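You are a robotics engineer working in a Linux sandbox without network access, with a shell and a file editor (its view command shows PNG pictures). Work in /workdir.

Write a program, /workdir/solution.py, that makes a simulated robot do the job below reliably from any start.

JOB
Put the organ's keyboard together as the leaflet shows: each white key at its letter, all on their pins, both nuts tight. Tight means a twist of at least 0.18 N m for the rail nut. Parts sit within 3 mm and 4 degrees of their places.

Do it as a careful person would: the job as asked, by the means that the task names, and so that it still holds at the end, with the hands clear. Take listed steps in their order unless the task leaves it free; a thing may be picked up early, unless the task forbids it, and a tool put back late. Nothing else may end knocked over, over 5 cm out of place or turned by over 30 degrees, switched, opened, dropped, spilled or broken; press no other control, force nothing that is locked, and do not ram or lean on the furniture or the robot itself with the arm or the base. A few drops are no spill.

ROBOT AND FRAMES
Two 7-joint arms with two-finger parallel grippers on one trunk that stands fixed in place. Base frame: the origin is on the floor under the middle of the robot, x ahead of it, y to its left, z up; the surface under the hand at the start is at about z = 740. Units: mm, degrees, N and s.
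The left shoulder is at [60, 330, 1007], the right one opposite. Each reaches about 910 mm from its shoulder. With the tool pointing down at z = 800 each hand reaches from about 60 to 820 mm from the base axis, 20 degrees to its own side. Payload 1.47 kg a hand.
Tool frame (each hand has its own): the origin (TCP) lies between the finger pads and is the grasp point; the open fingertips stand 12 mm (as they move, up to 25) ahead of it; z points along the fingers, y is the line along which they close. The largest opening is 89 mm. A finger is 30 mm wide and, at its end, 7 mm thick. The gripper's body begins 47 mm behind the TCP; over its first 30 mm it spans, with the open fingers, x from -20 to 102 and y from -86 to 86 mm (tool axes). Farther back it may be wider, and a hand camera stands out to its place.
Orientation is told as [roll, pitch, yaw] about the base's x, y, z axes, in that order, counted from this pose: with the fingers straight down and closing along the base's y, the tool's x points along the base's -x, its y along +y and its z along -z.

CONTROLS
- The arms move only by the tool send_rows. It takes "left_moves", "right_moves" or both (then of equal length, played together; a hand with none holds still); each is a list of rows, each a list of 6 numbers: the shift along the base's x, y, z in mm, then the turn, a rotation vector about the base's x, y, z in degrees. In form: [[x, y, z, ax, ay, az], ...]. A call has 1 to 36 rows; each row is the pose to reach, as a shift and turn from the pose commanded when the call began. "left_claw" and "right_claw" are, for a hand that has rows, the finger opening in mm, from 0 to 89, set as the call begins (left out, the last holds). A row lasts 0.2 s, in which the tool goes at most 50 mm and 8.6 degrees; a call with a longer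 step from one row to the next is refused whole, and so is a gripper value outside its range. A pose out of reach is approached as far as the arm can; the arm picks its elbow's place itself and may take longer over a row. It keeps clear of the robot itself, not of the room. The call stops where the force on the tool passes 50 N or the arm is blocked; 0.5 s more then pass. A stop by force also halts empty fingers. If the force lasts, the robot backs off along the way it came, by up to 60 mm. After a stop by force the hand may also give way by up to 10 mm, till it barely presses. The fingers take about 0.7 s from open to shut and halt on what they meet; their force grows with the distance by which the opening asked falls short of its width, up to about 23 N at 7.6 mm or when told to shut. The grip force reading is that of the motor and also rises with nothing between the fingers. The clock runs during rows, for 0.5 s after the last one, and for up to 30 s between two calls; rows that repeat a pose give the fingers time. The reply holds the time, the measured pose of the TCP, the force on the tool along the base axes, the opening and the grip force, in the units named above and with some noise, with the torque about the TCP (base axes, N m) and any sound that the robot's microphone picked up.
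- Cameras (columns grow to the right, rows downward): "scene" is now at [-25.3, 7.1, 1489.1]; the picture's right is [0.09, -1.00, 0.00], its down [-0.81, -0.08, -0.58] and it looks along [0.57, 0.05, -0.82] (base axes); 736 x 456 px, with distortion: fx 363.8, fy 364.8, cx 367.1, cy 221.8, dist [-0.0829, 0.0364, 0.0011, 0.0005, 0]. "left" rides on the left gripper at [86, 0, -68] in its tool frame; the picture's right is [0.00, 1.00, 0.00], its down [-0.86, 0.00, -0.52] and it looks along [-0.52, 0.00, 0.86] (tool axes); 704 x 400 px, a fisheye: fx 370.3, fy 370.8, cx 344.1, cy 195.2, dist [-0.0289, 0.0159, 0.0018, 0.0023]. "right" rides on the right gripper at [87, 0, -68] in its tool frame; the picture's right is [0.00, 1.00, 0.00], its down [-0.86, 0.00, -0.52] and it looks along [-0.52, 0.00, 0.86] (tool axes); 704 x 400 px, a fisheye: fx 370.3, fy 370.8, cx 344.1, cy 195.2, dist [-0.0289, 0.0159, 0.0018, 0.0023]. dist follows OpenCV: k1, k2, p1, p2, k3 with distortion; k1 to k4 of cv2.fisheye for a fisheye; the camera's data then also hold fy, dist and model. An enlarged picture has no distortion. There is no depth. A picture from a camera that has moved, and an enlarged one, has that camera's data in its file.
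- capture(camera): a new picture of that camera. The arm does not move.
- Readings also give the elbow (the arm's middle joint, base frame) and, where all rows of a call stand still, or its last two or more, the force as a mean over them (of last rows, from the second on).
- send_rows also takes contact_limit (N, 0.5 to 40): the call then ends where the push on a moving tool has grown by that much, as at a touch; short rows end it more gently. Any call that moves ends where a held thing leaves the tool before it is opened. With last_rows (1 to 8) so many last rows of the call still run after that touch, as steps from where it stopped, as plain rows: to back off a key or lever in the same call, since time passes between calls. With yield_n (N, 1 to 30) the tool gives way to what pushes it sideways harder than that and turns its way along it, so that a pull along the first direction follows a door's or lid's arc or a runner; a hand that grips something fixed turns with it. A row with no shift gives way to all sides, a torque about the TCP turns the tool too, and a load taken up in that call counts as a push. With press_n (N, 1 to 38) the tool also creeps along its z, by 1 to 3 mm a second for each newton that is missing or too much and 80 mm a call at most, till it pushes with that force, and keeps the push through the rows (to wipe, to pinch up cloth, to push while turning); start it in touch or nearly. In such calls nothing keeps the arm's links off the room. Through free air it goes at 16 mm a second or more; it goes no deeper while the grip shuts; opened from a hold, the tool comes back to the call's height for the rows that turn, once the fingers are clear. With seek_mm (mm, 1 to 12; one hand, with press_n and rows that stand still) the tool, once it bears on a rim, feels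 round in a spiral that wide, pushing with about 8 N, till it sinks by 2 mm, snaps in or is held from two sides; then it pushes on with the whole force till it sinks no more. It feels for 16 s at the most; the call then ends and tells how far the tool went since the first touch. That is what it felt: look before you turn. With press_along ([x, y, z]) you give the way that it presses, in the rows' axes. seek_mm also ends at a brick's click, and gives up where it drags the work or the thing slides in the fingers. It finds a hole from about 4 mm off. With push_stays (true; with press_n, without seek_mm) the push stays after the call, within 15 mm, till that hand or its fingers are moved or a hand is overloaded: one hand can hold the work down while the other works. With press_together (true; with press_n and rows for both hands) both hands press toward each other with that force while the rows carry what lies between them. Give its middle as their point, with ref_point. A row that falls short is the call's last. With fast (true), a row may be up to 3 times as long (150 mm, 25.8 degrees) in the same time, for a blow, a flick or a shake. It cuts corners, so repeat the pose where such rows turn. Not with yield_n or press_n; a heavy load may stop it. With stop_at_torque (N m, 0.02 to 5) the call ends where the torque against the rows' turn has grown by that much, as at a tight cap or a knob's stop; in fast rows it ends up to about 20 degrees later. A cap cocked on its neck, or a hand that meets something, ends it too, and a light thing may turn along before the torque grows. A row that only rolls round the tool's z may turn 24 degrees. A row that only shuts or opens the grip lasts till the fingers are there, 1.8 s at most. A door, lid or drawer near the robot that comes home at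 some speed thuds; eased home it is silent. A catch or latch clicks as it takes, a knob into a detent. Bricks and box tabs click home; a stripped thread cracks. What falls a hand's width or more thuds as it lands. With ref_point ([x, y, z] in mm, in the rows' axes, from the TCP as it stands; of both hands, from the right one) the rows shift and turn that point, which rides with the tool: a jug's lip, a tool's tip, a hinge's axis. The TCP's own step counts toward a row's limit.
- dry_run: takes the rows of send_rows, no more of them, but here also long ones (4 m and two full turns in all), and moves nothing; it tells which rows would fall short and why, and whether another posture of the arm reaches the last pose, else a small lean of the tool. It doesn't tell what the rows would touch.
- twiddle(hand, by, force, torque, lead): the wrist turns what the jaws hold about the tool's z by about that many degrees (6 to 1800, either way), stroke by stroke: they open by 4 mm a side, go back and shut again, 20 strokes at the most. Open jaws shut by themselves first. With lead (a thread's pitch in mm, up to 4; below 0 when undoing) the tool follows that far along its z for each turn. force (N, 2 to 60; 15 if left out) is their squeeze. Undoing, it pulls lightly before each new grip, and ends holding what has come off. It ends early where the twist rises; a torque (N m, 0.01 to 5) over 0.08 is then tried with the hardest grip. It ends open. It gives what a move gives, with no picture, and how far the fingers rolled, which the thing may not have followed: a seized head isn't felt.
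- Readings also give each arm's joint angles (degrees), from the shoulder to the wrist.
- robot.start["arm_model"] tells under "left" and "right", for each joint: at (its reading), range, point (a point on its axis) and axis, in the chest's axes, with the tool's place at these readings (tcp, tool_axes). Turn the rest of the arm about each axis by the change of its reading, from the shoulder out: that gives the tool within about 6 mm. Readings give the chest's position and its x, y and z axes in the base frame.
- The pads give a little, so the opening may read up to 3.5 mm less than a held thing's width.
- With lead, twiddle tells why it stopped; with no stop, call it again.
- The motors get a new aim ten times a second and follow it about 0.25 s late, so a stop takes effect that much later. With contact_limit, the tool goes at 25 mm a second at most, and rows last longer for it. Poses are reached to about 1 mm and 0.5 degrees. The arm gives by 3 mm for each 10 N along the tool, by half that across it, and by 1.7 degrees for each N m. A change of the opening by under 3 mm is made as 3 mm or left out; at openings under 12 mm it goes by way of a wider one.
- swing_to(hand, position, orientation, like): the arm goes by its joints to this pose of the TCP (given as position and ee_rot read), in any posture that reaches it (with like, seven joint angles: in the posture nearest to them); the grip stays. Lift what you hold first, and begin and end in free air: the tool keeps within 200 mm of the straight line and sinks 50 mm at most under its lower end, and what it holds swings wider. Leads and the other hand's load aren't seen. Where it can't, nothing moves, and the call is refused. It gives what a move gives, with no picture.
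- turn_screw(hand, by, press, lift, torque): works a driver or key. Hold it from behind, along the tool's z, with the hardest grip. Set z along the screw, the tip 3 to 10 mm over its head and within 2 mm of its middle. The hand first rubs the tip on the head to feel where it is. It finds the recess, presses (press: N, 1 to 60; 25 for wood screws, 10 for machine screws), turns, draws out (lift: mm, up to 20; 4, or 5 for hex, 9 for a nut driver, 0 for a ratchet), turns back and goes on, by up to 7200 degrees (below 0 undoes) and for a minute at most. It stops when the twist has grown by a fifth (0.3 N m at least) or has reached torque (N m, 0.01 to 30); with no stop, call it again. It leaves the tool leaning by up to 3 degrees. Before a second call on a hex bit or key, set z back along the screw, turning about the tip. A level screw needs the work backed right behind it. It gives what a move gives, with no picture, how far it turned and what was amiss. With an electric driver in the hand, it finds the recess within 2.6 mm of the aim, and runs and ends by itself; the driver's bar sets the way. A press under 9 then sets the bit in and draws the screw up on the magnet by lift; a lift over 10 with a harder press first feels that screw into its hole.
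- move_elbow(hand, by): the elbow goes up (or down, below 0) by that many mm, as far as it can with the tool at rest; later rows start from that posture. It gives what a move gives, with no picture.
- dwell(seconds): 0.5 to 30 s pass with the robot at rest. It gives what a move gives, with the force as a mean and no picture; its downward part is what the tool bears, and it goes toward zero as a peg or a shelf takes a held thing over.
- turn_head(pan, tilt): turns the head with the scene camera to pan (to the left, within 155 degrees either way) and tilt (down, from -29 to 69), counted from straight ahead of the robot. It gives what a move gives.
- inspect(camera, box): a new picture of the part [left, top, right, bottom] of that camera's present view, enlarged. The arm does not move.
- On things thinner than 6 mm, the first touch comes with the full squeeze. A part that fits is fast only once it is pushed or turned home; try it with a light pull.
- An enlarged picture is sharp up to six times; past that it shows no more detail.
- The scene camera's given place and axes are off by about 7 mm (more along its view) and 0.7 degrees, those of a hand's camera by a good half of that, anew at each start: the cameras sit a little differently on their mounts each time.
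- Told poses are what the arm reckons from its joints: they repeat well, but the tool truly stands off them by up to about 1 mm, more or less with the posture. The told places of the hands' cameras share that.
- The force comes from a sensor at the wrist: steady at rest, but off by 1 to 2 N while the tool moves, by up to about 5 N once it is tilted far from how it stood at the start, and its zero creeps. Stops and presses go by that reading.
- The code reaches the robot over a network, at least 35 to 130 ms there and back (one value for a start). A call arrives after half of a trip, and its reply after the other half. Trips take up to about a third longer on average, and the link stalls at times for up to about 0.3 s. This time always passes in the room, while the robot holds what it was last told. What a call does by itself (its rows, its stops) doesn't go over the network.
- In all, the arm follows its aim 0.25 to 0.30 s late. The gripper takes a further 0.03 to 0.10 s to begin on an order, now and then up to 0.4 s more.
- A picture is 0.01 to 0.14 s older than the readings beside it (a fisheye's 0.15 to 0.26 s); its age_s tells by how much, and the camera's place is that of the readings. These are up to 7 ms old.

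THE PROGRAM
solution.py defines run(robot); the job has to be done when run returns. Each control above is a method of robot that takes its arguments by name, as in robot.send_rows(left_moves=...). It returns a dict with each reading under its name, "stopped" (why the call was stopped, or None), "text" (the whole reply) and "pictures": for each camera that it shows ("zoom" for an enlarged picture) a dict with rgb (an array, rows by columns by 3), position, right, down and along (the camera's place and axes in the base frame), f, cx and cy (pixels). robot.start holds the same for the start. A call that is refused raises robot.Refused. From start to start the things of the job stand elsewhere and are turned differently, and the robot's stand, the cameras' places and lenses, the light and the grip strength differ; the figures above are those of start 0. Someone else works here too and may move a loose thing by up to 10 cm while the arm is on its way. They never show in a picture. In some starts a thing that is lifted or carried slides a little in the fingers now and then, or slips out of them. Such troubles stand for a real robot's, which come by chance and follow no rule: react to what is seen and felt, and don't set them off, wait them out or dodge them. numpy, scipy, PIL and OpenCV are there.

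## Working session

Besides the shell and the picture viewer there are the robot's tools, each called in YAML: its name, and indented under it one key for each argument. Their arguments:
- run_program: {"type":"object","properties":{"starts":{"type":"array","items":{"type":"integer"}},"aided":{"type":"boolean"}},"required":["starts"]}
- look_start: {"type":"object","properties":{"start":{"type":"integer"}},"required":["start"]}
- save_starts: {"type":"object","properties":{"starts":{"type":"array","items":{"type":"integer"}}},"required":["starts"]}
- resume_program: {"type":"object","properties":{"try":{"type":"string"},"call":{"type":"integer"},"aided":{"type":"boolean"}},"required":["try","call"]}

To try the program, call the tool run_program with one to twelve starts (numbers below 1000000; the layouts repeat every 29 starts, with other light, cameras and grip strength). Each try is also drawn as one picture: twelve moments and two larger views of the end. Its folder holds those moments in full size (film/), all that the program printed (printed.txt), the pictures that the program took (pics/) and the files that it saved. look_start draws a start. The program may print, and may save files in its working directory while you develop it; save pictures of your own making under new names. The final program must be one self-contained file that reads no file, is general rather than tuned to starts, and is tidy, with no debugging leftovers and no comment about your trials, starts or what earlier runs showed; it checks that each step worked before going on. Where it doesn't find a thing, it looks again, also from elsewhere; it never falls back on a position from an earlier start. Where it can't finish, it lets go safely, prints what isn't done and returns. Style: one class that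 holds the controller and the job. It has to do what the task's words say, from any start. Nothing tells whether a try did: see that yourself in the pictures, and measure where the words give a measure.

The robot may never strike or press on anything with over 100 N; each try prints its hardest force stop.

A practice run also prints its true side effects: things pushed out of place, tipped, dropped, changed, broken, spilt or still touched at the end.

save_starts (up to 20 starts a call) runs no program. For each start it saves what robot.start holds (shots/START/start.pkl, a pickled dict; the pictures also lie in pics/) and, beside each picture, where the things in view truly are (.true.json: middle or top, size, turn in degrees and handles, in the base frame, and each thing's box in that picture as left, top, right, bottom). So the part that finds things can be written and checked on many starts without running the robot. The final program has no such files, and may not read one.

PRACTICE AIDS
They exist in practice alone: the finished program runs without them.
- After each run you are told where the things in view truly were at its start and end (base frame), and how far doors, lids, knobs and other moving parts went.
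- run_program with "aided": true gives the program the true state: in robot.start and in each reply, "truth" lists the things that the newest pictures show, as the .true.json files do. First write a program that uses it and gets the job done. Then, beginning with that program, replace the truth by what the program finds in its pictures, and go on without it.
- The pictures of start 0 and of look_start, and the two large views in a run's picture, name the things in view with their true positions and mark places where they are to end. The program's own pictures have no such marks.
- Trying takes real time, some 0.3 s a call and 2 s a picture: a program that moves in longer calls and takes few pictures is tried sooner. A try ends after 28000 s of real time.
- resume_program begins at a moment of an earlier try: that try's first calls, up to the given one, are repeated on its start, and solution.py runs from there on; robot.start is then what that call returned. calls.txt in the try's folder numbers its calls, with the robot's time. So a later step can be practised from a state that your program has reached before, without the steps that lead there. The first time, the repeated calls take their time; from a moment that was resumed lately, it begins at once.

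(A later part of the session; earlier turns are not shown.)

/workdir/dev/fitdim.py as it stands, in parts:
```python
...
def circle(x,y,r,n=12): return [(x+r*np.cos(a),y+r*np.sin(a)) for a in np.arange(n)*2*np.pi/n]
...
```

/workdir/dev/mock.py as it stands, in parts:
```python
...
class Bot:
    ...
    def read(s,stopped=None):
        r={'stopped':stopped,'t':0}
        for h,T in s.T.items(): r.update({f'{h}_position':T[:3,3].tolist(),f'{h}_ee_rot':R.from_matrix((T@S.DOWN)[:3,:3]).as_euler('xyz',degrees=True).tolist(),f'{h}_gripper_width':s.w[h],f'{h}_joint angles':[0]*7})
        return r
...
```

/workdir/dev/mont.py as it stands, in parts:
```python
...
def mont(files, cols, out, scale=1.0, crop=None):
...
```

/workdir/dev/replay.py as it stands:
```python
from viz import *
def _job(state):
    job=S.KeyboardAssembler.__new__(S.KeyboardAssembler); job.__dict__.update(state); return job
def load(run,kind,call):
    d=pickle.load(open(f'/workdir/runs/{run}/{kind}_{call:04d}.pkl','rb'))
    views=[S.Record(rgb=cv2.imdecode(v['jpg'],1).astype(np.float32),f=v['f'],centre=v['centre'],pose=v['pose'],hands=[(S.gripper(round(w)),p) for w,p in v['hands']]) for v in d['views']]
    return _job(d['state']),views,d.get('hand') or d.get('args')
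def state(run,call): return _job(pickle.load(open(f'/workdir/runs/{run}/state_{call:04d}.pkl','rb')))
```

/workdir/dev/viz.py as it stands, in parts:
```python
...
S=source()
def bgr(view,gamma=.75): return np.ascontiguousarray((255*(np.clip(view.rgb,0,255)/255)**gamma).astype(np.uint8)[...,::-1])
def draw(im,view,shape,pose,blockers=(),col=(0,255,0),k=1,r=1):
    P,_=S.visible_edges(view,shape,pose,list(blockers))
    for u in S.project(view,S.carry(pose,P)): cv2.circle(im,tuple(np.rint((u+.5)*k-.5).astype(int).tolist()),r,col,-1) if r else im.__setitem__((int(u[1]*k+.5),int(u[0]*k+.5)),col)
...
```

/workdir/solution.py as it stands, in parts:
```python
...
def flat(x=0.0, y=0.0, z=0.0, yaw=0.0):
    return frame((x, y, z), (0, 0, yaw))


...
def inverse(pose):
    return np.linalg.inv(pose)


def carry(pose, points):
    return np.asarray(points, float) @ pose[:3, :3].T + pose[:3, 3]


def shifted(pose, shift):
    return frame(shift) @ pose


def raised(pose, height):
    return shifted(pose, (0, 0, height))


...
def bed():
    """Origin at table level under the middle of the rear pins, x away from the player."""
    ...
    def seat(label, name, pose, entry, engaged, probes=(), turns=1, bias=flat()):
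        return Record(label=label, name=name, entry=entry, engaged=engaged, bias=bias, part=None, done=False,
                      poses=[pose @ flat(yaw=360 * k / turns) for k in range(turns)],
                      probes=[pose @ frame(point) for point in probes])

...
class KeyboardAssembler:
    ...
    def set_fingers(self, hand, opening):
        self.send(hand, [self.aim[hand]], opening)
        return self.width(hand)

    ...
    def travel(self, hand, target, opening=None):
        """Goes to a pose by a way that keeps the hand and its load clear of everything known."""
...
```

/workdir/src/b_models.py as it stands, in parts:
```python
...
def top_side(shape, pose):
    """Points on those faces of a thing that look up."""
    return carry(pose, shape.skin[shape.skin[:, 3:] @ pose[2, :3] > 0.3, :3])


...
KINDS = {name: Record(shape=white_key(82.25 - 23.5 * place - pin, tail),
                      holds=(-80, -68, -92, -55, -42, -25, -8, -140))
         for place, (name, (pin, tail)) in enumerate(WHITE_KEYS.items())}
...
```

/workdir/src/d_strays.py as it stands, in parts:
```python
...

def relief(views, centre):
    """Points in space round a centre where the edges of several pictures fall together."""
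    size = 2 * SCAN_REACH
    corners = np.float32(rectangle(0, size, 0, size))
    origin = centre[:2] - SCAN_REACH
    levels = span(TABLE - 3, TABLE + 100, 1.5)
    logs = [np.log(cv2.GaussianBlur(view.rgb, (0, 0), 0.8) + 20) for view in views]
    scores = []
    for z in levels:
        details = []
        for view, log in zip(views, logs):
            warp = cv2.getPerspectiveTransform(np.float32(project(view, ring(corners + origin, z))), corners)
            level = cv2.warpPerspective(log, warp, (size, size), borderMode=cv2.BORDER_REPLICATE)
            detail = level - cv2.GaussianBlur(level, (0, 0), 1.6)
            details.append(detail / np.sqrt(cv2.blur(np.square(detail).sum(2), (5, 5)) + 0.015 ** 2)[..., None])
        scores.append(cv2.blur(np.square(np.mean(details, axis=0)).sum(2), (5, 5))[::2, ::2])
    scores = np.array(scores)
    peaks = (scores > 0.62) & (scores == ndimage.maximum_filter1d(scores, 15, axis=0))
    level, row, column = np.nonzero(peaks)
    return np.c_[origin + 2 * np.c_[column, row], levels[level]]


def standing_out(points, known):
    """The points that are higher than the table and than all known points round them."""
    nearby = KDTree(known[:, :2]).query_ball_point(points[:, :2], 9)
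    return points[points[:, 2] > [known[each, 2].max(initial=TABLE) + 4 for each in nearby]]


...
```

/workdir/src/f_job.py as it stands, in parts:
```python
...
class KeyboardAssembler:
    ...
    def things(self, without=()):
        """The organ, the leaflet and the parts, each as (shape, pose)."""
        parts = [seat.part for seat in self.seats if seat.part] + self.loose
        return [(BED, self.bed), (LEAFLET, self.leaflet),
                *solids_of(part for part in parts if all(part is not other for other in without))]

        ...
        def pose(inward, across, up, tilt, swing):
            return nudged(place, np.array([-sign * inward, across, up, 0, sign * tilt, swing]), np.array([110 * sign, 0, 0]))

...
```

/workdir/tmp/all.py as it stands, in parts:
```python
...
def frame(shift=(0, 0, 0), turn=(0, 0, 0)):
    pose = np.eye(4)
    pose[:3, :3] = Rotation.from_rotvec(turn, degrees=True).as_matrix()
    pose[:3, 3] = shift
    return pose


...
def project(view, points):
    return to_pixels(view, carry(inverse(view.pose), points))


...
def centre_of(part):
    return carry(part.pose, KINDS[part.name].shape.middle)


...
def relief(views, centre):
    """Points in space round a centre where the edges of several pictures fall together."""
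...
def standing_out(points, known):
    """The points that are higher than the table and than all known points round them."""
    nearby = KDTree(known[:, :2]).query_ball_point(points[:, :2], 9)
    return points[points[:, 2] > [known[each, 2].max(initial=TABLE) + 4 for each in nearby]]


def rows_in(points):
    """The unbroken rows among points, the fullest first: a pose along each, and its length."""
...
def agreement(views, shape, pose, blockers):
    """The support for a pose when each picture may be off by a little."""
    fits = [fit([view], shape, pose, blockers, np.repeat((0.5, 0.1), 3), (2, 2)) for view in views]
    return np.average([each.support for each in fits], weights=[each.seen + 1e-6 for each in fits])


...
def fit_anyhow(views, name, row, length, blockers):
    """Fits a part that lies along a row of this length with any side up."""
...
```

```bash
cd /workdir/dev && cat > x_drop.py <<'EOF'
_line_up = KeyboardAssembler.line_up
DROPPED = set()
def _drop(self, seat, pose):
    rng = np.random.default_rng(int(abs(self.bed[1, 3]) * 100) + len(seat.label) + sum(map(ord, seat.label)))
    if seat.label not in DROPPED and seat.label in DROPS:
        DROPPED.add(seat.label); held = self.held
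        where = shifted(self.bed @ raised(pose, seat.entry + rng.uniform(15, 35)) @ flat(yaw=rng.uniform(-25, 25)), (rng.uniform(-60, -5), rng.uniform(-45, 45), 0))
        self.travel(held.hand, where @ held.grip)
        print('INJECTED DROP', seat.label, carry(inverse(self.bed), where[:3, 3]))
        self.set_fingers(held.hand, held.width + 25); self.set_fingers(held.hand, 0)
    return _line_up(self, seat, pose)
KeyboardAssembler.line_up = _drop
DROPS = ('key D', 'key A', 'black key 2', 'black key 5', 'front strip', 'hold-down rail', 'left nut', 'right nut')
EOF
cd .. && python3 dev/build.py dev dev/x_drop.py && tail -c 300 solution.py && cat dev/build.py
```

```text
e(self.bed), where[:3, 3]))
        self.set_fingers(held.hand, held.width + 25); self.set_fingers(held.hand, 0)
    return _line_up(self, seat, pose)
KeyboardAssembler.line_up = _drop
DROPS = ('key D', 'key A', 'black key 2', 'black key 5', 'front strip', 'hold-down rail', 'left nut', 'right nut')
"build.py final | dev [RUN CALL] [extra.py]"
import sys,glob,base64,zlib
src=''.join(open(f).read() for f in sorted(glob.glob('/workdir/src/*.py')))
if sys.argv[1]=='dev':
    a=[x for x in sys.argv[2:] if not x.endswith('.py')]
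    src+=open('/workdir/dev/tail.py').read()
    if a: src+=f"RESUME={base64.b64encode(zlib.compress(open(f'/workdir/runs/{a[0]}/state_{int(a[1]):04d}.pkl','rb').read()))!r}\nRESUME_CALL={int(a[1])}\n"
    else: src+='RESUME=None\n'
    for x in sys.argv[2:]:
        if x.endswith('.py'): src+=open(x).read()
open('/workdir/solution.py','w').write(src); compile(src,'solution.py','exec')
```

run_program:
  starts: [6,10]

```text
start 6: the program ran to its end; ended at 1924 s after 954 calls; force stops 0; side effects: none; picture: runs/027_start6/film.png
truly, at the start (base frame, mm): white organ key middle [589.0, -330.0, 749.0], turned -88.0 degrees; black organ key middle [595.0, 368.0, 754.0], turned -119.0 degrees; white organ key middle [529.0, 288.0, 749.0], turned -83.0 degrees; black organ key middle [592.0, 181.0, 754.0], turned -89.0 degrees; white organ key middle [576.0, 125.0, 749.0], turned 104.0 degrees; white organ key middle [682.0, -546.0, 749.0], turned -82.0 degrees; black organ key middle [580.0, -290.0, 754.0], turned -90.0 degrees; white organ key middle [555.0, 486.0, 749.0], turned -97.0 degrees; black organ key middle [497.0, -375.0, 754.0], turned 91.0 degrees; white organ key middle [601.0, -412.0, 749.0], turned -88.0 degrees; black organ key middle [735.0, -296.0, 754.0], turned 34.0 degrees; white organ key middle [572.0, 224.0, 749.0], turned -89.0 degrees; wide organ key middle [536.0, -238.0, 749.0], turned -90.0 degrees; front strip middle [441.0, -142.0, 751.0], turned -30.0 degrees; hold-down rail middle [784.0, 324.0, 746.0], turned -100.0 degrees; rail nut middle [830.0, -341.0, 748.0], turned 87.0 degrees
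truly, at the end (base frame, mm): white organ key middle [665.0, 32.0, 771.0], turned -90.0 degrees; black organ key middle [691.0, 23.0, 776.0], turned -90.0 degrees; white organ key middle [666.0, 9.0, 771.0], turned -90.0 degrees; black organ key middle [690.0, -74.0, 776.0], turned -90.0 degrees; white organ key middle [665.0, -15.0, 771.0], turned -90.0 degrees; white organ key middle [666.0, -38.0, 771.0], turned -90.0 degrees; black organ key middle [691.0, -5.0, 776.0], turned -90.0 degrees; white organ key middle [666.0, -62.0, 771.0], turned -90.0 degrees; black organ key middle [689.0, -100.0, 776.0], turned -90.0 degrees; white organ key middle [666.0, -86.0, 771.0], turned -90.0 degrees; black organ key middle [690.0, -47.0, 776.0], turned -90.0 degrees; white organ key middle [666.0, -109.0, 771.0], turned -90.0 degrees; wide organ key middle [665.0, -133.0, 771.0], turned -90.0 degrees; front strip middle [571.0, -51.0, 763.0], turned -90.0 degrees; hold-down rail middle [724.0, -50.0, 788.0], turned -90.0 degrees; rail nut middle [724.0, 62.0, 802.0], turned 80.0 degrees

start 10: the program ran to its end; ended at 2639 s after 1275 calls; force stops 0; side effects: keys nut on the floor; picture: runs/027_start10/film.png
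truly, at the start (base frame, mm): white organ key middle [582.0, -127.0, 749.0], turned -92.0 degrees; black organ key middle [705.0, 538.0, 754.0], turned -98.0 degrees; white organ key middle [569.0, 482.0, 749.0], turned -92.0 degrees; black organ key middle [649.0, 367.0, 754.0], turned -72.0 degrees; white organ key middle [505.0, 283.0, 749.0], turned -45.0 degrees; white organ key middle [449.0, -307.0, 749.0], turned -175.0 degrees; black organ key middle [620.0, -86.0, 754.0], turned -88.0 degrees; white organ key middle [528.0, 618.0, 749.0], turned 56.0 degrees; black organ key middle [597.0, -177.0, 754.0], turned -95.0 degrees; white organ key middle [661.0, -301.0, 749.0], turned 145.0 degrees; black organ key middle [777.0, -103.0, 754.0], turned 115.0 degrees; white organ key middle [537.0, 431.0, 749.0], turned -96.0 degrees; wide organ key middle [539.0, -39.0, 749.0], turned -83.0 degrees; front strip middle [441.0, 68.0, 751.0], turned 28.0 degrees; hold-down rail middle [804.0, 365.0, 746.0], turned -88.0 degrees; rail nut middle [899.0, -199.0, 748.0], turned 148.0 degrees
truly, at the end (base frame, mm): white organ key middle [666.0, 232.0, 771.0], turned -90.0 degrees; black organ key middle [691.0, 194.0, 776.0], turned -90.0 degrees; white organ key middle [665.0, 208.0, 771.0], turned -90.0 degrees; black organ key middle [691.0, 223.0, 776.0], turned -90.0 degrees; white organ key middle [666.0, 185.0, 771.0], turned -90.0 degrees; white organ key middle [665.0, 162.0, 771.0], turned -90.0 degrees; black organ key middle [691.0, 153.0, 776.0], turned -90.0 degrees; white organ key middle [666.0, 138.0, 771.0], turned -90.0 degrees; black organ key middle [690.0, 126.0, 776.0], turned -90.0 degrees; white organ key middle [666.0, 114.0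, 771.0], turned -90.0 degrees; black organ key middle [691.0, 99.0, 776.0], turned -90.0 degrees; white organ key middle [665.0, 91.0, 771.0], turned -90.0 degrees; wide organ key middle [666.0, 68.0, 771.0], turned -90.0 degrees; front strip middle [571.0, 150.0, 763.0], turned -90.0 degrees; hold-down rail middle [724.0, 150.0, 788.0], turned -90.0 degrees; rail nut middle [724.0, 262.0, 802.0], turned 172.0 degrees
```

```bash
cd /workdir && python3 dev/brief.py 027 | grep -v "slipped out"
```

```text
===== 027_start10
   [65] D left side 0 hold -80 pitch 0 open 22 twist 19 direct True dw -0.3 
INJECTED DROP key D [-24.2  32.1  78.2]
[77] SCAN [640. 183.] found D[634, 200, 770]up[ 0. -0. -1.]0.73
   [84] D left side 2 hold -140 pitch 0 open 32 twist -30 direct False dw -0.4 
[94] HANDED to right side 3 hold -80
[103] PUT [ 420.4 -119.2  750.8]
[112] SCAN [ 420. -119.] found D[421, -120, 750]up[-0.   1.  -0.1]0.67
   [122] D left side 3 hold -80 pitch 0 open 27 twist -51 direct False dw -0.2 
[132] HANDED to right side 0 hold -25
[142] PUT D[420, -120, 749]0.00
   [251] A right side 0 hold -80 pitch 16 open 21 twist 131 direct True dw -0.4 
INJECTED DROP key A [-38.9 -62.5  73.3]
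[266] SCAN [633. 120.] found A[622, 93, 770]up[-0.  0. -1.]0.68
   [273] A left side 2 hold -8 pitch 0 open 21 twist 1 direct False dw -0.4 
[283] HANDED to right side 3 hold -80
[293] PUT [ 419.8 -119.9  751.1]
[305] SCAN [ 420. -120.] found A[420, -121, 750]up[-0.  1.  0.]0.68
   [315] A left side 3 hold -80 pitch 0 open 27 twist -51 direct False dw -0.2 
[325] HANDED to right side 0 hold -25
[335] PUT A[420, -120, 749]0.00
[358] SCAN [ 419. -119.] found A[421, -132, 749]0.86
   [472] black left side 0 hold -60 pitch 0 open 21 twist 26 direct True dw -0.5 
INJECTED DROP black key 2 [-19.9  50.7  84.9]
[483] SCAN [668. 197.] found black[669, 197, 794]up[ 0. -0.  1.]0.75
   [562] black right side 0 hold 2 pitch 0 open 21 twist -8 direct False dw 0.2 
[568] PUT black[460, -121, 754]0.00
   [579] black left side 0 hold -60 pitch 0 open 21 twist -139 direct True dw -0.8 
INJECTED DROP black key 5 [-46.7 -60.1  68.5]
[590] SCAN [645.  71.] found black[637, 91, 785]up[-0. -1.  0.]0.67
   [597] black left side 1 hold -72 pitch 0 open 38 twist 133 direct False dw 0.1 
[610] SCAN [534.  48.] found black[471, 37, 757]up[ 0.2 -1.   0. ]0.79
   [618] black left side 1 hold -60 pitch 0 open 38 twist 60 direct False dw 0.1 
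[628] HANDED to right side 0 hold 2
[645] SCAN [ 460. -120.] found black[461, -119, 754]0.52
   [655] black left side 0 hold -60 pitch 0 open 21 twist -139 direct True dw -0.5 
[669] SCAN [491. -90.] found black[443, -116, 746]up[ 0. -1. -0.]0.80
   [679] black left side 1 hold -60 pitch 0 open 38 twist 39 direct False dw -0.2 
[689] HANDED to right side 0 hold 2
[698] PUT black[461, -120, 754]0.00
   [730] strip left side 0 hold 0 pitch 0 open 19 twist 118 direct True dw -0.1 
INJECTED DROP front strip [-222.6  -28.7   61.9]
[743] SCAN [517. 121.] found strip[491, 111, 745]up[0. 1. 0.]0.80
   [750] strip left side 3 hold 0 pitch 0 open 31 twist 59 direct False dw 0.1 
[760] HANDED to right side 0 hold 75
[769] PUT strip[459, -120, 751]0.00
   [780] strip left side 0 hold 0 pitch 0 open 19 twist 132 direct True dw -0.1 
[802] drag: DRAG rail[804, 365, 745]0.88
hold-down rail: no hand could get round the rail part
[811] SCAN [804. 365.] found rail[755, 450, 746]0.91
   [819] rail left side 0 hold 0 pitch 0 open 27 twist 97 direct True dw 0.6 
INJECTED DROP hold-down rail [-60.4  -8.5 111.1]
[830] SCAN [680. 141.] found rail[679, 167, 796]up[-0. -0.  1.]0.79
   [865] nut right side 0 hold 0 pitch 8 open 34 twist 5 direct False dw 0.6 
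[872] PUT nut[461, -120, 748]0.00
   [883] nut left side 0 hold 0 pitch 0 open 34 twist 82 direct True dw -0.1 
INJECTED DROP left nut [-43.8 126.7  98.8]
[894] SCAN [696. 276.] found  missing ['nut']
[913] SCAN [662. 149.] found nut[836, 54, 816]up[ 1. -0. -0.]0.56
left nut: the nut part does not lie as it was seen
[923] SCAN [836.  54.] found  missing ['nut']
[934] SCAN [ 977. -374.] found  missing ['nut']
[942] SCAN [1010.  -62.] found  missing ['nut']
[950] SCAN [849. -48.] found  missing ['nut']
[969] SCAN [662. 149.] found  missing ['nut']
[980] SCAN [ 978. -373.] found  missing ['nut']
[988] SCAN [1017.  -65.] found  missing ['nut']
[1007] SCAN [662. 149.] found  missing ['nut']
[1018] SCAN [ 974. -371.] found  missing ['nut']
[1026] SCAN [1013.  -63.] found  missing ['nut']
   [1033] nut right side 0 hold 0 pitch 45 open 34 twist -44 direct False dw 0.6 
[1041] PUT nut[460, -120, 748]0.00
   [1052] nut left side 0 hold 0 pitch 0 open 34 twist 123 direct True dw -0.1 
[1170] SCAN [662. 149.] found  missing ['nut']
[1181] SCAN [ 973. -367.] found  missing ['nut']
[1189] SCAN [999. -61.] found  missing ['nut']
[1197] SCAN [849. -48.] found  missing ['nut']
[1216] SCAN [662. 149.] found  missing ['nut']
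[1227] SCAN [ 974. -367.] found  missing ['nut']
[1235] SCAN [999. -61.] found  missing ['nut']
[1254] SCAN [662. 149.] found  missing ['nut']
[1265] SCAN [ 973. -368.] found  missing ['nut']
[1273] SCAN [1000.  -59.] found nut[1012, -36, 755]up[ 1. -0.  0.]0.65
right nut: no fingertip can get there
Giving up: the right nut could not be fitted. Not done: right nut.
END 1275 real=3680
touch -0.7 0.2 resist 112 24 pecks [('[1052] nut left', 2)]
===== 027_start6
   [65] D left side 0 hold -80 pitch 0 open 22 twist -12 direct True dw -0.2 
INJECTED DROP key D [-55.2  54.7  67.7]
[81] SCAN [611.  -6.] found D[569, -2, 767]up[0.2 0.  1. ]0.96
   [208] A right side 0 hold -80 pitch 0 open 21 twist -11 direct True dw -0.4 
INJECTED DROP key A [-23.3 -32.9  78.6]
[220] SCAN [644. -68.] found A[636, -93, 770]up[-0.  1. -0.]0.74
   [230] A left side 3 hold -140 pitch 0 open 27 twist -50 direct False dw 0.1 
[240] HANDED to right side 0 hold -80
[249] PUT A[420, -80, 749]0.00
   [359] black right side 0 hold -72 pitch 0 open 21 twist 4 direct True dw -0.5 
INJECTED DROP black key 2 [-45.5  59.5  72.7]
[371] SCAN [649. -10.] found black[648, -9, 793]up[ 0. -0.  1.]0.68
   [446] black right side 0 hold -98 pitch -16 open 21 twist -6 direct True dw 0.2 
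INJECTED DROP black key 5 [-25.5 -22.1  73.9]
[458] SCAN [665. -71.] found black[661, -71, 804]up[ 0. -0.  1.]0.81
[473] SCAN [661. -72.] found black[661, -56, 794]up[ 0.  -0.5  0.8]0.78
   [521] strip left side 0 hold 0 pitch 0 open 19 twist -21 direct True dw 0.1 
INJECTED DROP front strip [-201.7    8.6   73.7]
[536] SCAN [540. -42.] found strip[473, -47, 745]up[ 0.  -1.   0.1]0.81
   [546] strip left side 1 hold 95 pitch 0 open 31 twist 49 direct False dw 0.0 
[556] HANDED to right side 0 hold 0
[565] PUT strip[461, -121, 751]0.00
   [576] strip left side 0 hold 0 pitch 0 open 19 twist 41 direct True dw 0.1 
[599] drag: DRAG rail[788, 323, 745]0.90
hold-down rail: no hand could get round the rail part
[608] SCAN [788. 323.] found rail[751, 296, 746]0.90
   [615] rail left side 0 hold 105 pitch 16 open 27 twist -96 direct True dw 0.2 
INJECTED DROP hold-down rail [-65.1 -16.4 106.6]
[631] SCAN [677. -67.] found rail[723, -72, 792]up[-0.  -0.8  0.5]0.81
   [638] rail right side 1 hold 105 pitch 35 open 17 twist -104 direct False dw 0.2 
[646] PUT [ 460.3 -121.3  749.3]
[656] SCAN [ 460. -121.] found rail[462, -119, 749]up[-0. -1.  0.]0.76
[678] SCAN [ 460. -120.] found rail[458, -121, 748]up[-0. -1.  0.]0.79
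   [685] rail right side 1 hold 0 pitch 0 open 21 twist 118 direct False dw 0.2 
[696] HANDED to left side 0 hold 75
[705] PUT rail[460, 120, 746]0.00
   [738] nut right side 0 hold 0 pitch 16 open 34 twist -13 direct True dw -0.0 
INJECTED DROP left nut [-73.3  98.1  99.3]
[752] SCAN [668.  48.] found nut[614, 204, 749]up[ 0.  0. -1.]0.69
   [860] nut left side 2 hold 0 pitch 55 open 34 twist 99 direct False dw -0.0 
[868] PUT [460.1 119.6 756.5]
[877] SCAN [460. 120.] found nut[439, 119, 748]0.80
   [887] nut right side 0 hold 0 pitch 0 open 34 twist 128 direct True dw -0.0 
INJECTED DROP right nut [-44.1 -81.  104.3]
[898] SCAN [ 696. -132.] found  missing ['nut']
[917] SCAN [664. -51.] found  missing ['nut']
[925] SCAN [ 973. -574.] found  missing ['nut']
[933] SCAN [1041. -660.] found  missing ['nut']
[952] SCAN [1001. -604.] found  missing ['nut']
right nut: no fingertip can get there
Giving up: the right nut could not be fitted. Not done: right nut.
END 954 real=2539
touch 0.1 1.4 resist 110 26 pecks [('[480] black right', 2)]
```

```bash
cd /workdir && sed -n '/INJECTED DROP right nut/,$p' runs/027_start6/log.txt | grep -v "swing_to\|move_elbow" | cut -c1-150 | head -20; ls runs/027_start6/survey_09* runs/027_start6/scan_0[89]*.jpg; cd dev; python3 - <<'EOF'
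from replay import *
f=sorted(glob.glob('/workdir/runs/027_start6/survey_09*.pkl'))[0]
j,(v,),a=load('027_start6','survey',int(f[-8:-4])); im=bgr(v)[150:1150,250:2200]
cv2.imwrite('/workdir/tmp/a.jpg',cv2.resize(im,None,fx=.75,fy=.75,interpolation=cv2.INTER_AREA))
j=state('027_start6',int(sorted(glob.glob('/workdir/runs/027_start6/state_*.pkl'))[-1][-8:-4])); print([(p.name,S.centre_of(p)) for p in j.loose],j.table)
EOF
```

```text
INJECTED DROP right nut [-44.1 -81.  104.3]
right nut: the nut part slipped out of the fingers
--- right nut (call 890)
[898 t=1833 real=2404] scan: SCAN [ 696. -132.] found  missing ['nut']
[917 t=1854 real=2435] scan: SCAN [664. -51.] found  missing ['nut']
[925 t=1865 real=2451] scan: SCAN [ 973. -574.] found  missing ['nut']
[933 t=1874 real=2466] scan: SCAN [1041. -660.] found  missing ['nut']
[952 t=1893 real=2510] scan: SCAN [1001. -604.] found  missing ['nut']
right nut: no fingertip can get there
--- right nut (call 952)
right nut: no fingertip can get there
--- right nut (call 952)
right nut: no fingertip can get there
--- right nut (call 952)
right nut: no fingertip can get there
--- right nut (call 952)
right nut: no fingertip can get there
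--- right nut (call 952)
right nut: no fingertip can get there
--- right nut (call 952)
runs/027_start6/scan_0877.jpg
runs/027_start6/scan_0898.jpg
runs/027_start6/scan_0917.jpg
runs/027_start6/scan_0925.jpg
runs/027_start6/scan_0933.jpg
runs/027_start6/scan_0952.jpg
runs/027_start6/survey_0908.pkl
runs/027_start6/survey_0943.pkl
[('nut', array([1001.31, -603.97,  747.98]))] (array([ 201., -693.]), array([1065.,  594.]))
```

View /workdir/tmp/a.jpg

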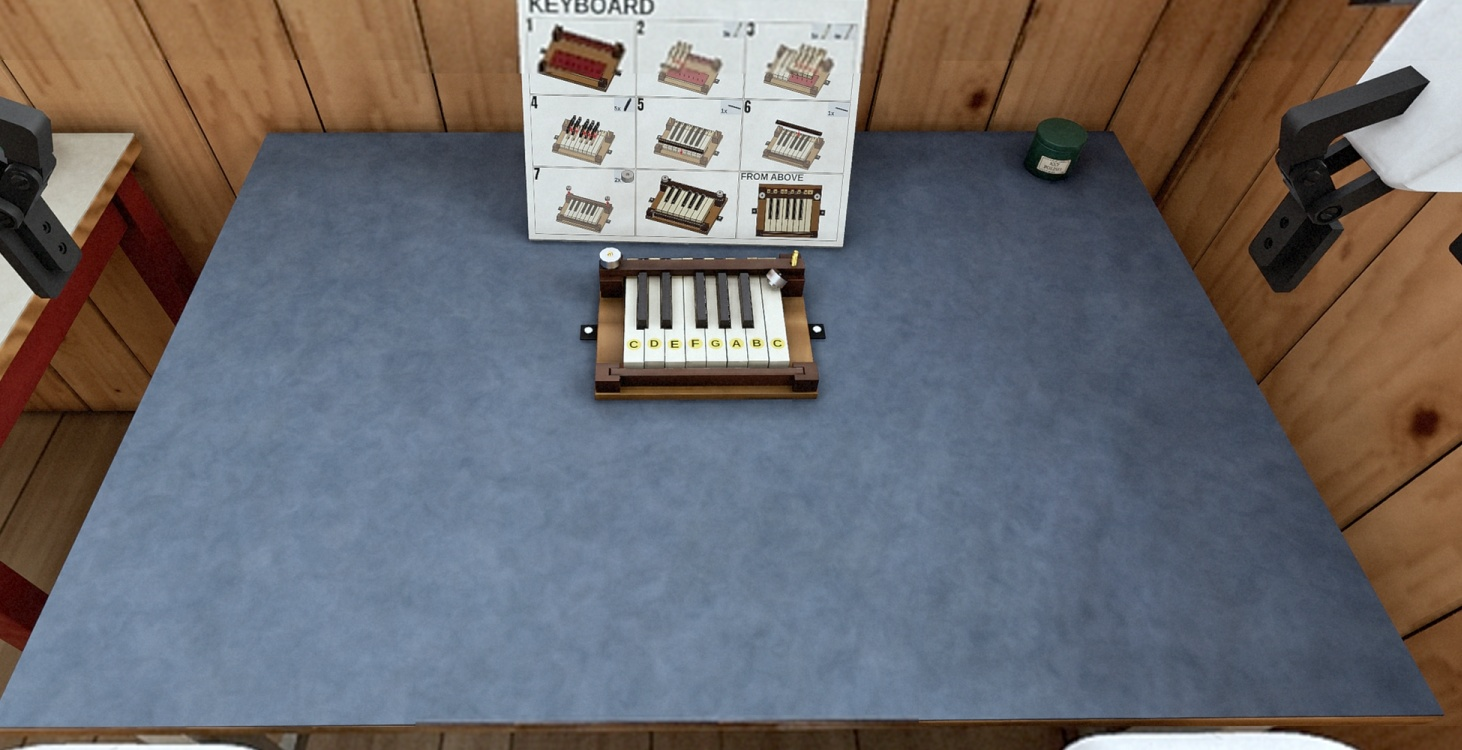

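```bash
cd /workdir/dev && cat > n1.py <<'EOF'
from replay import *
import itertools
run,call=sys.argv[1],int(sys.argv[2])
j,views,(centre,)=load(run,'scan',call)
t=time.time(); pts=S.relief(views,centre); things=j.things()
known=np.concatenate([S.top_side(*t) for t in things]); out=S.standing_out(pts,known)
print(len(pts),len(out))
for row,l in itertools.islice(S.rows_in(out),8): print('row',row[:3,3],l)
at=np.array(eval(sys.argv[3]),float)
near=out[np.hypot(*(out[:,:2]-at[:2]).T)<20]; print('near',len(near),near.mean(0) if len(near) else '')
f=S.fit_anyhow(views,'nut',S.frame(at),25,things); print(f.support,S.centre_of(f),f.pose[2,:3],S.agreement(views,S.KINDS['nut'].shape,f.pose,things))
ims=[]
for v in views:
    c=S.project(v,at).astype(int); k=5; im=cv2.resize(bgr(v,.8),None,fx=k,fy=k,interpolation=cv2.INTER_CUBIC); draw(im,v,S.KINDS['nut'].shape,f.pose,things,k=k,r=1)
    for u in S.project(v,near): cv2.circle(im,tuple((u*k).astype(int).tolist()),2,(0,0,255),-1)
    ims.append(im[(c[1]-35)*k:(c[1]+35)*k,(c[0]-35)*k:(c[0]+35)*k])
mont(ims,4,'/workdir/tmp/a.jpg')
EOF
python3 n1.py 027_start6 898 "(700,-135,797)"
```

```text
12437 2482
row [676.44 -45.9  826.74] 148.51960956788915
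row [810.46 -94.9  753.9 ] 266.5993671875644
row [ 803.59 -109.71  782.22] 219.57850384939522
row [657.9  -33.54 812.68] 172.96909420072615
row [695.6   -1.99 820.53] 100.62203929929868
row [ 767.68 -116.07  757.37] 108.79898545974486
row [646.99  11.92 816.63] 92.55102981037268
row [ 805.29 -154.91  814.97] 49.01341503829669
near 54 [ 699.8  -130.73  808.21]
0.8416064579084981 [ 701.79 -139.13  790.98] [0.69 0.   0.73] 0.8451596595694303
```

View /workdir/tmp/a.jpg

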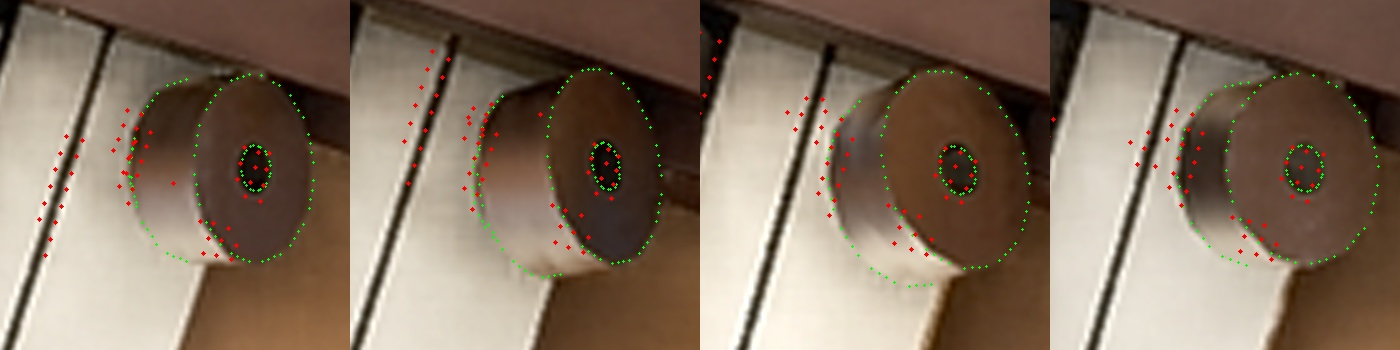

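```bash
cd /workdir/dev && cat s4.py; cat > n2.py <<'EOF'
from replay import *
import itertools
from scipy import ndimage
src=open('/workdir/src/d_strays.py').read(); src=src[src.index('def relief'):src.index('def standing_out')]
src=src.replace("    return np.c_[origin + 2 * np.c_[column, row], levels[level]]","    return np.c_[origin + 2 * np.c_[column, row], levels[level]], scores[peaks]").replace('def relief','def relief2')
exec(src,S.__dict__)
ims=[]
for run,call in (('027_start6',898),('027_start6',917),('027_start6',752),('027_start10',590)):
    j,views,(centre,)=load(run,'scan',call)
    pts,sc=S.relief2(views,centre); known=np.concatenate([S.top_side(*t) for t in j.things()])
    keep=np.ones(len(pts),bool)
    for v in views:
        px=S.project(v,pts); near=S.KDTree(px).query_ball_point(px,2.5)
        keep&=sc>=np.array([sc[n].max() for n in near])-0.1
    for P in (pts,pts[keep]):
        out=S.standing_out(P,known); print(len(P),len(out))
        im=bgr(views[0]); 
        for u in S.project(views[0],out): cv2.circle(im,tuple(u.astype(int).tolist()),1,(0,0,255),-1)
        ims.append(im[60:640,60:640])
mont(ims,4,'/workdir/tmp/a.jpg',.7)
EOF
python3 n2.py
```

```text
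from viz import *
import os,itertools
files=sorted(glob.glob('/workdir/runs/022_*/scan_*.pkl')); found={}
old=S.fit_anyhow
def fa(*a):
    r=old(*a); log.append((round(a[3]),round(float(r.support),2))); return r
S.fit_anyhow=fa
for f in files:
    log=[]; d=pickle.load(open(f,'rb')); st=d['state']; t=time.time(); run=f[14:].split('/')[0]; views=d['views'][1:]
    for v in views: v.hands=[(S.gripper(89),v.tool)]; v.rgb=v.rgb.astype(np.float32)
    h=d['head']; h.hands=(); h.rgb=h.rgb.astype(np.float32); lf=S.find_leaflet(h,st['bed'])
    P=S.relief(views,d['centre']); parts=st['fitted']+st['loose']+found.setdefault(run,[]); known=[(S.BED,st['bed']),(S.LEAFLET,lf)]+S.solids_of(parts)
    name=d['name']; shape=S.KINDS[name].shape
    sup=[]
    for p in st['loose']:
        if np.linalg.norm(S.centre_of(p)-d['centre'])<190:
            r=S.refit(views,p,[k for k in known if k[1] is not p.pose]); sup.append(f"{r.support:.2f}/{r.seen/len(S.KINDS[p.name].shape.points):.1f}{'' if S.stands_on_table(r.pose) else '!'}")
    b=S.find_stray(views,[name],P,known,st['table'])
    print(f[18:],name,log,b and (S.centre_of(b).round().astype(int).tolist(),b.pose[2,:3].round(1).tolist(),round(float(b.support),2)),f'{time.time()-t:.0f}s',flush=True)
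    if b: found[run].append(b)
12437 2482
5675 336
10229 987
5924 196
10043 1620
5458 279
7457 958
4230 496
```

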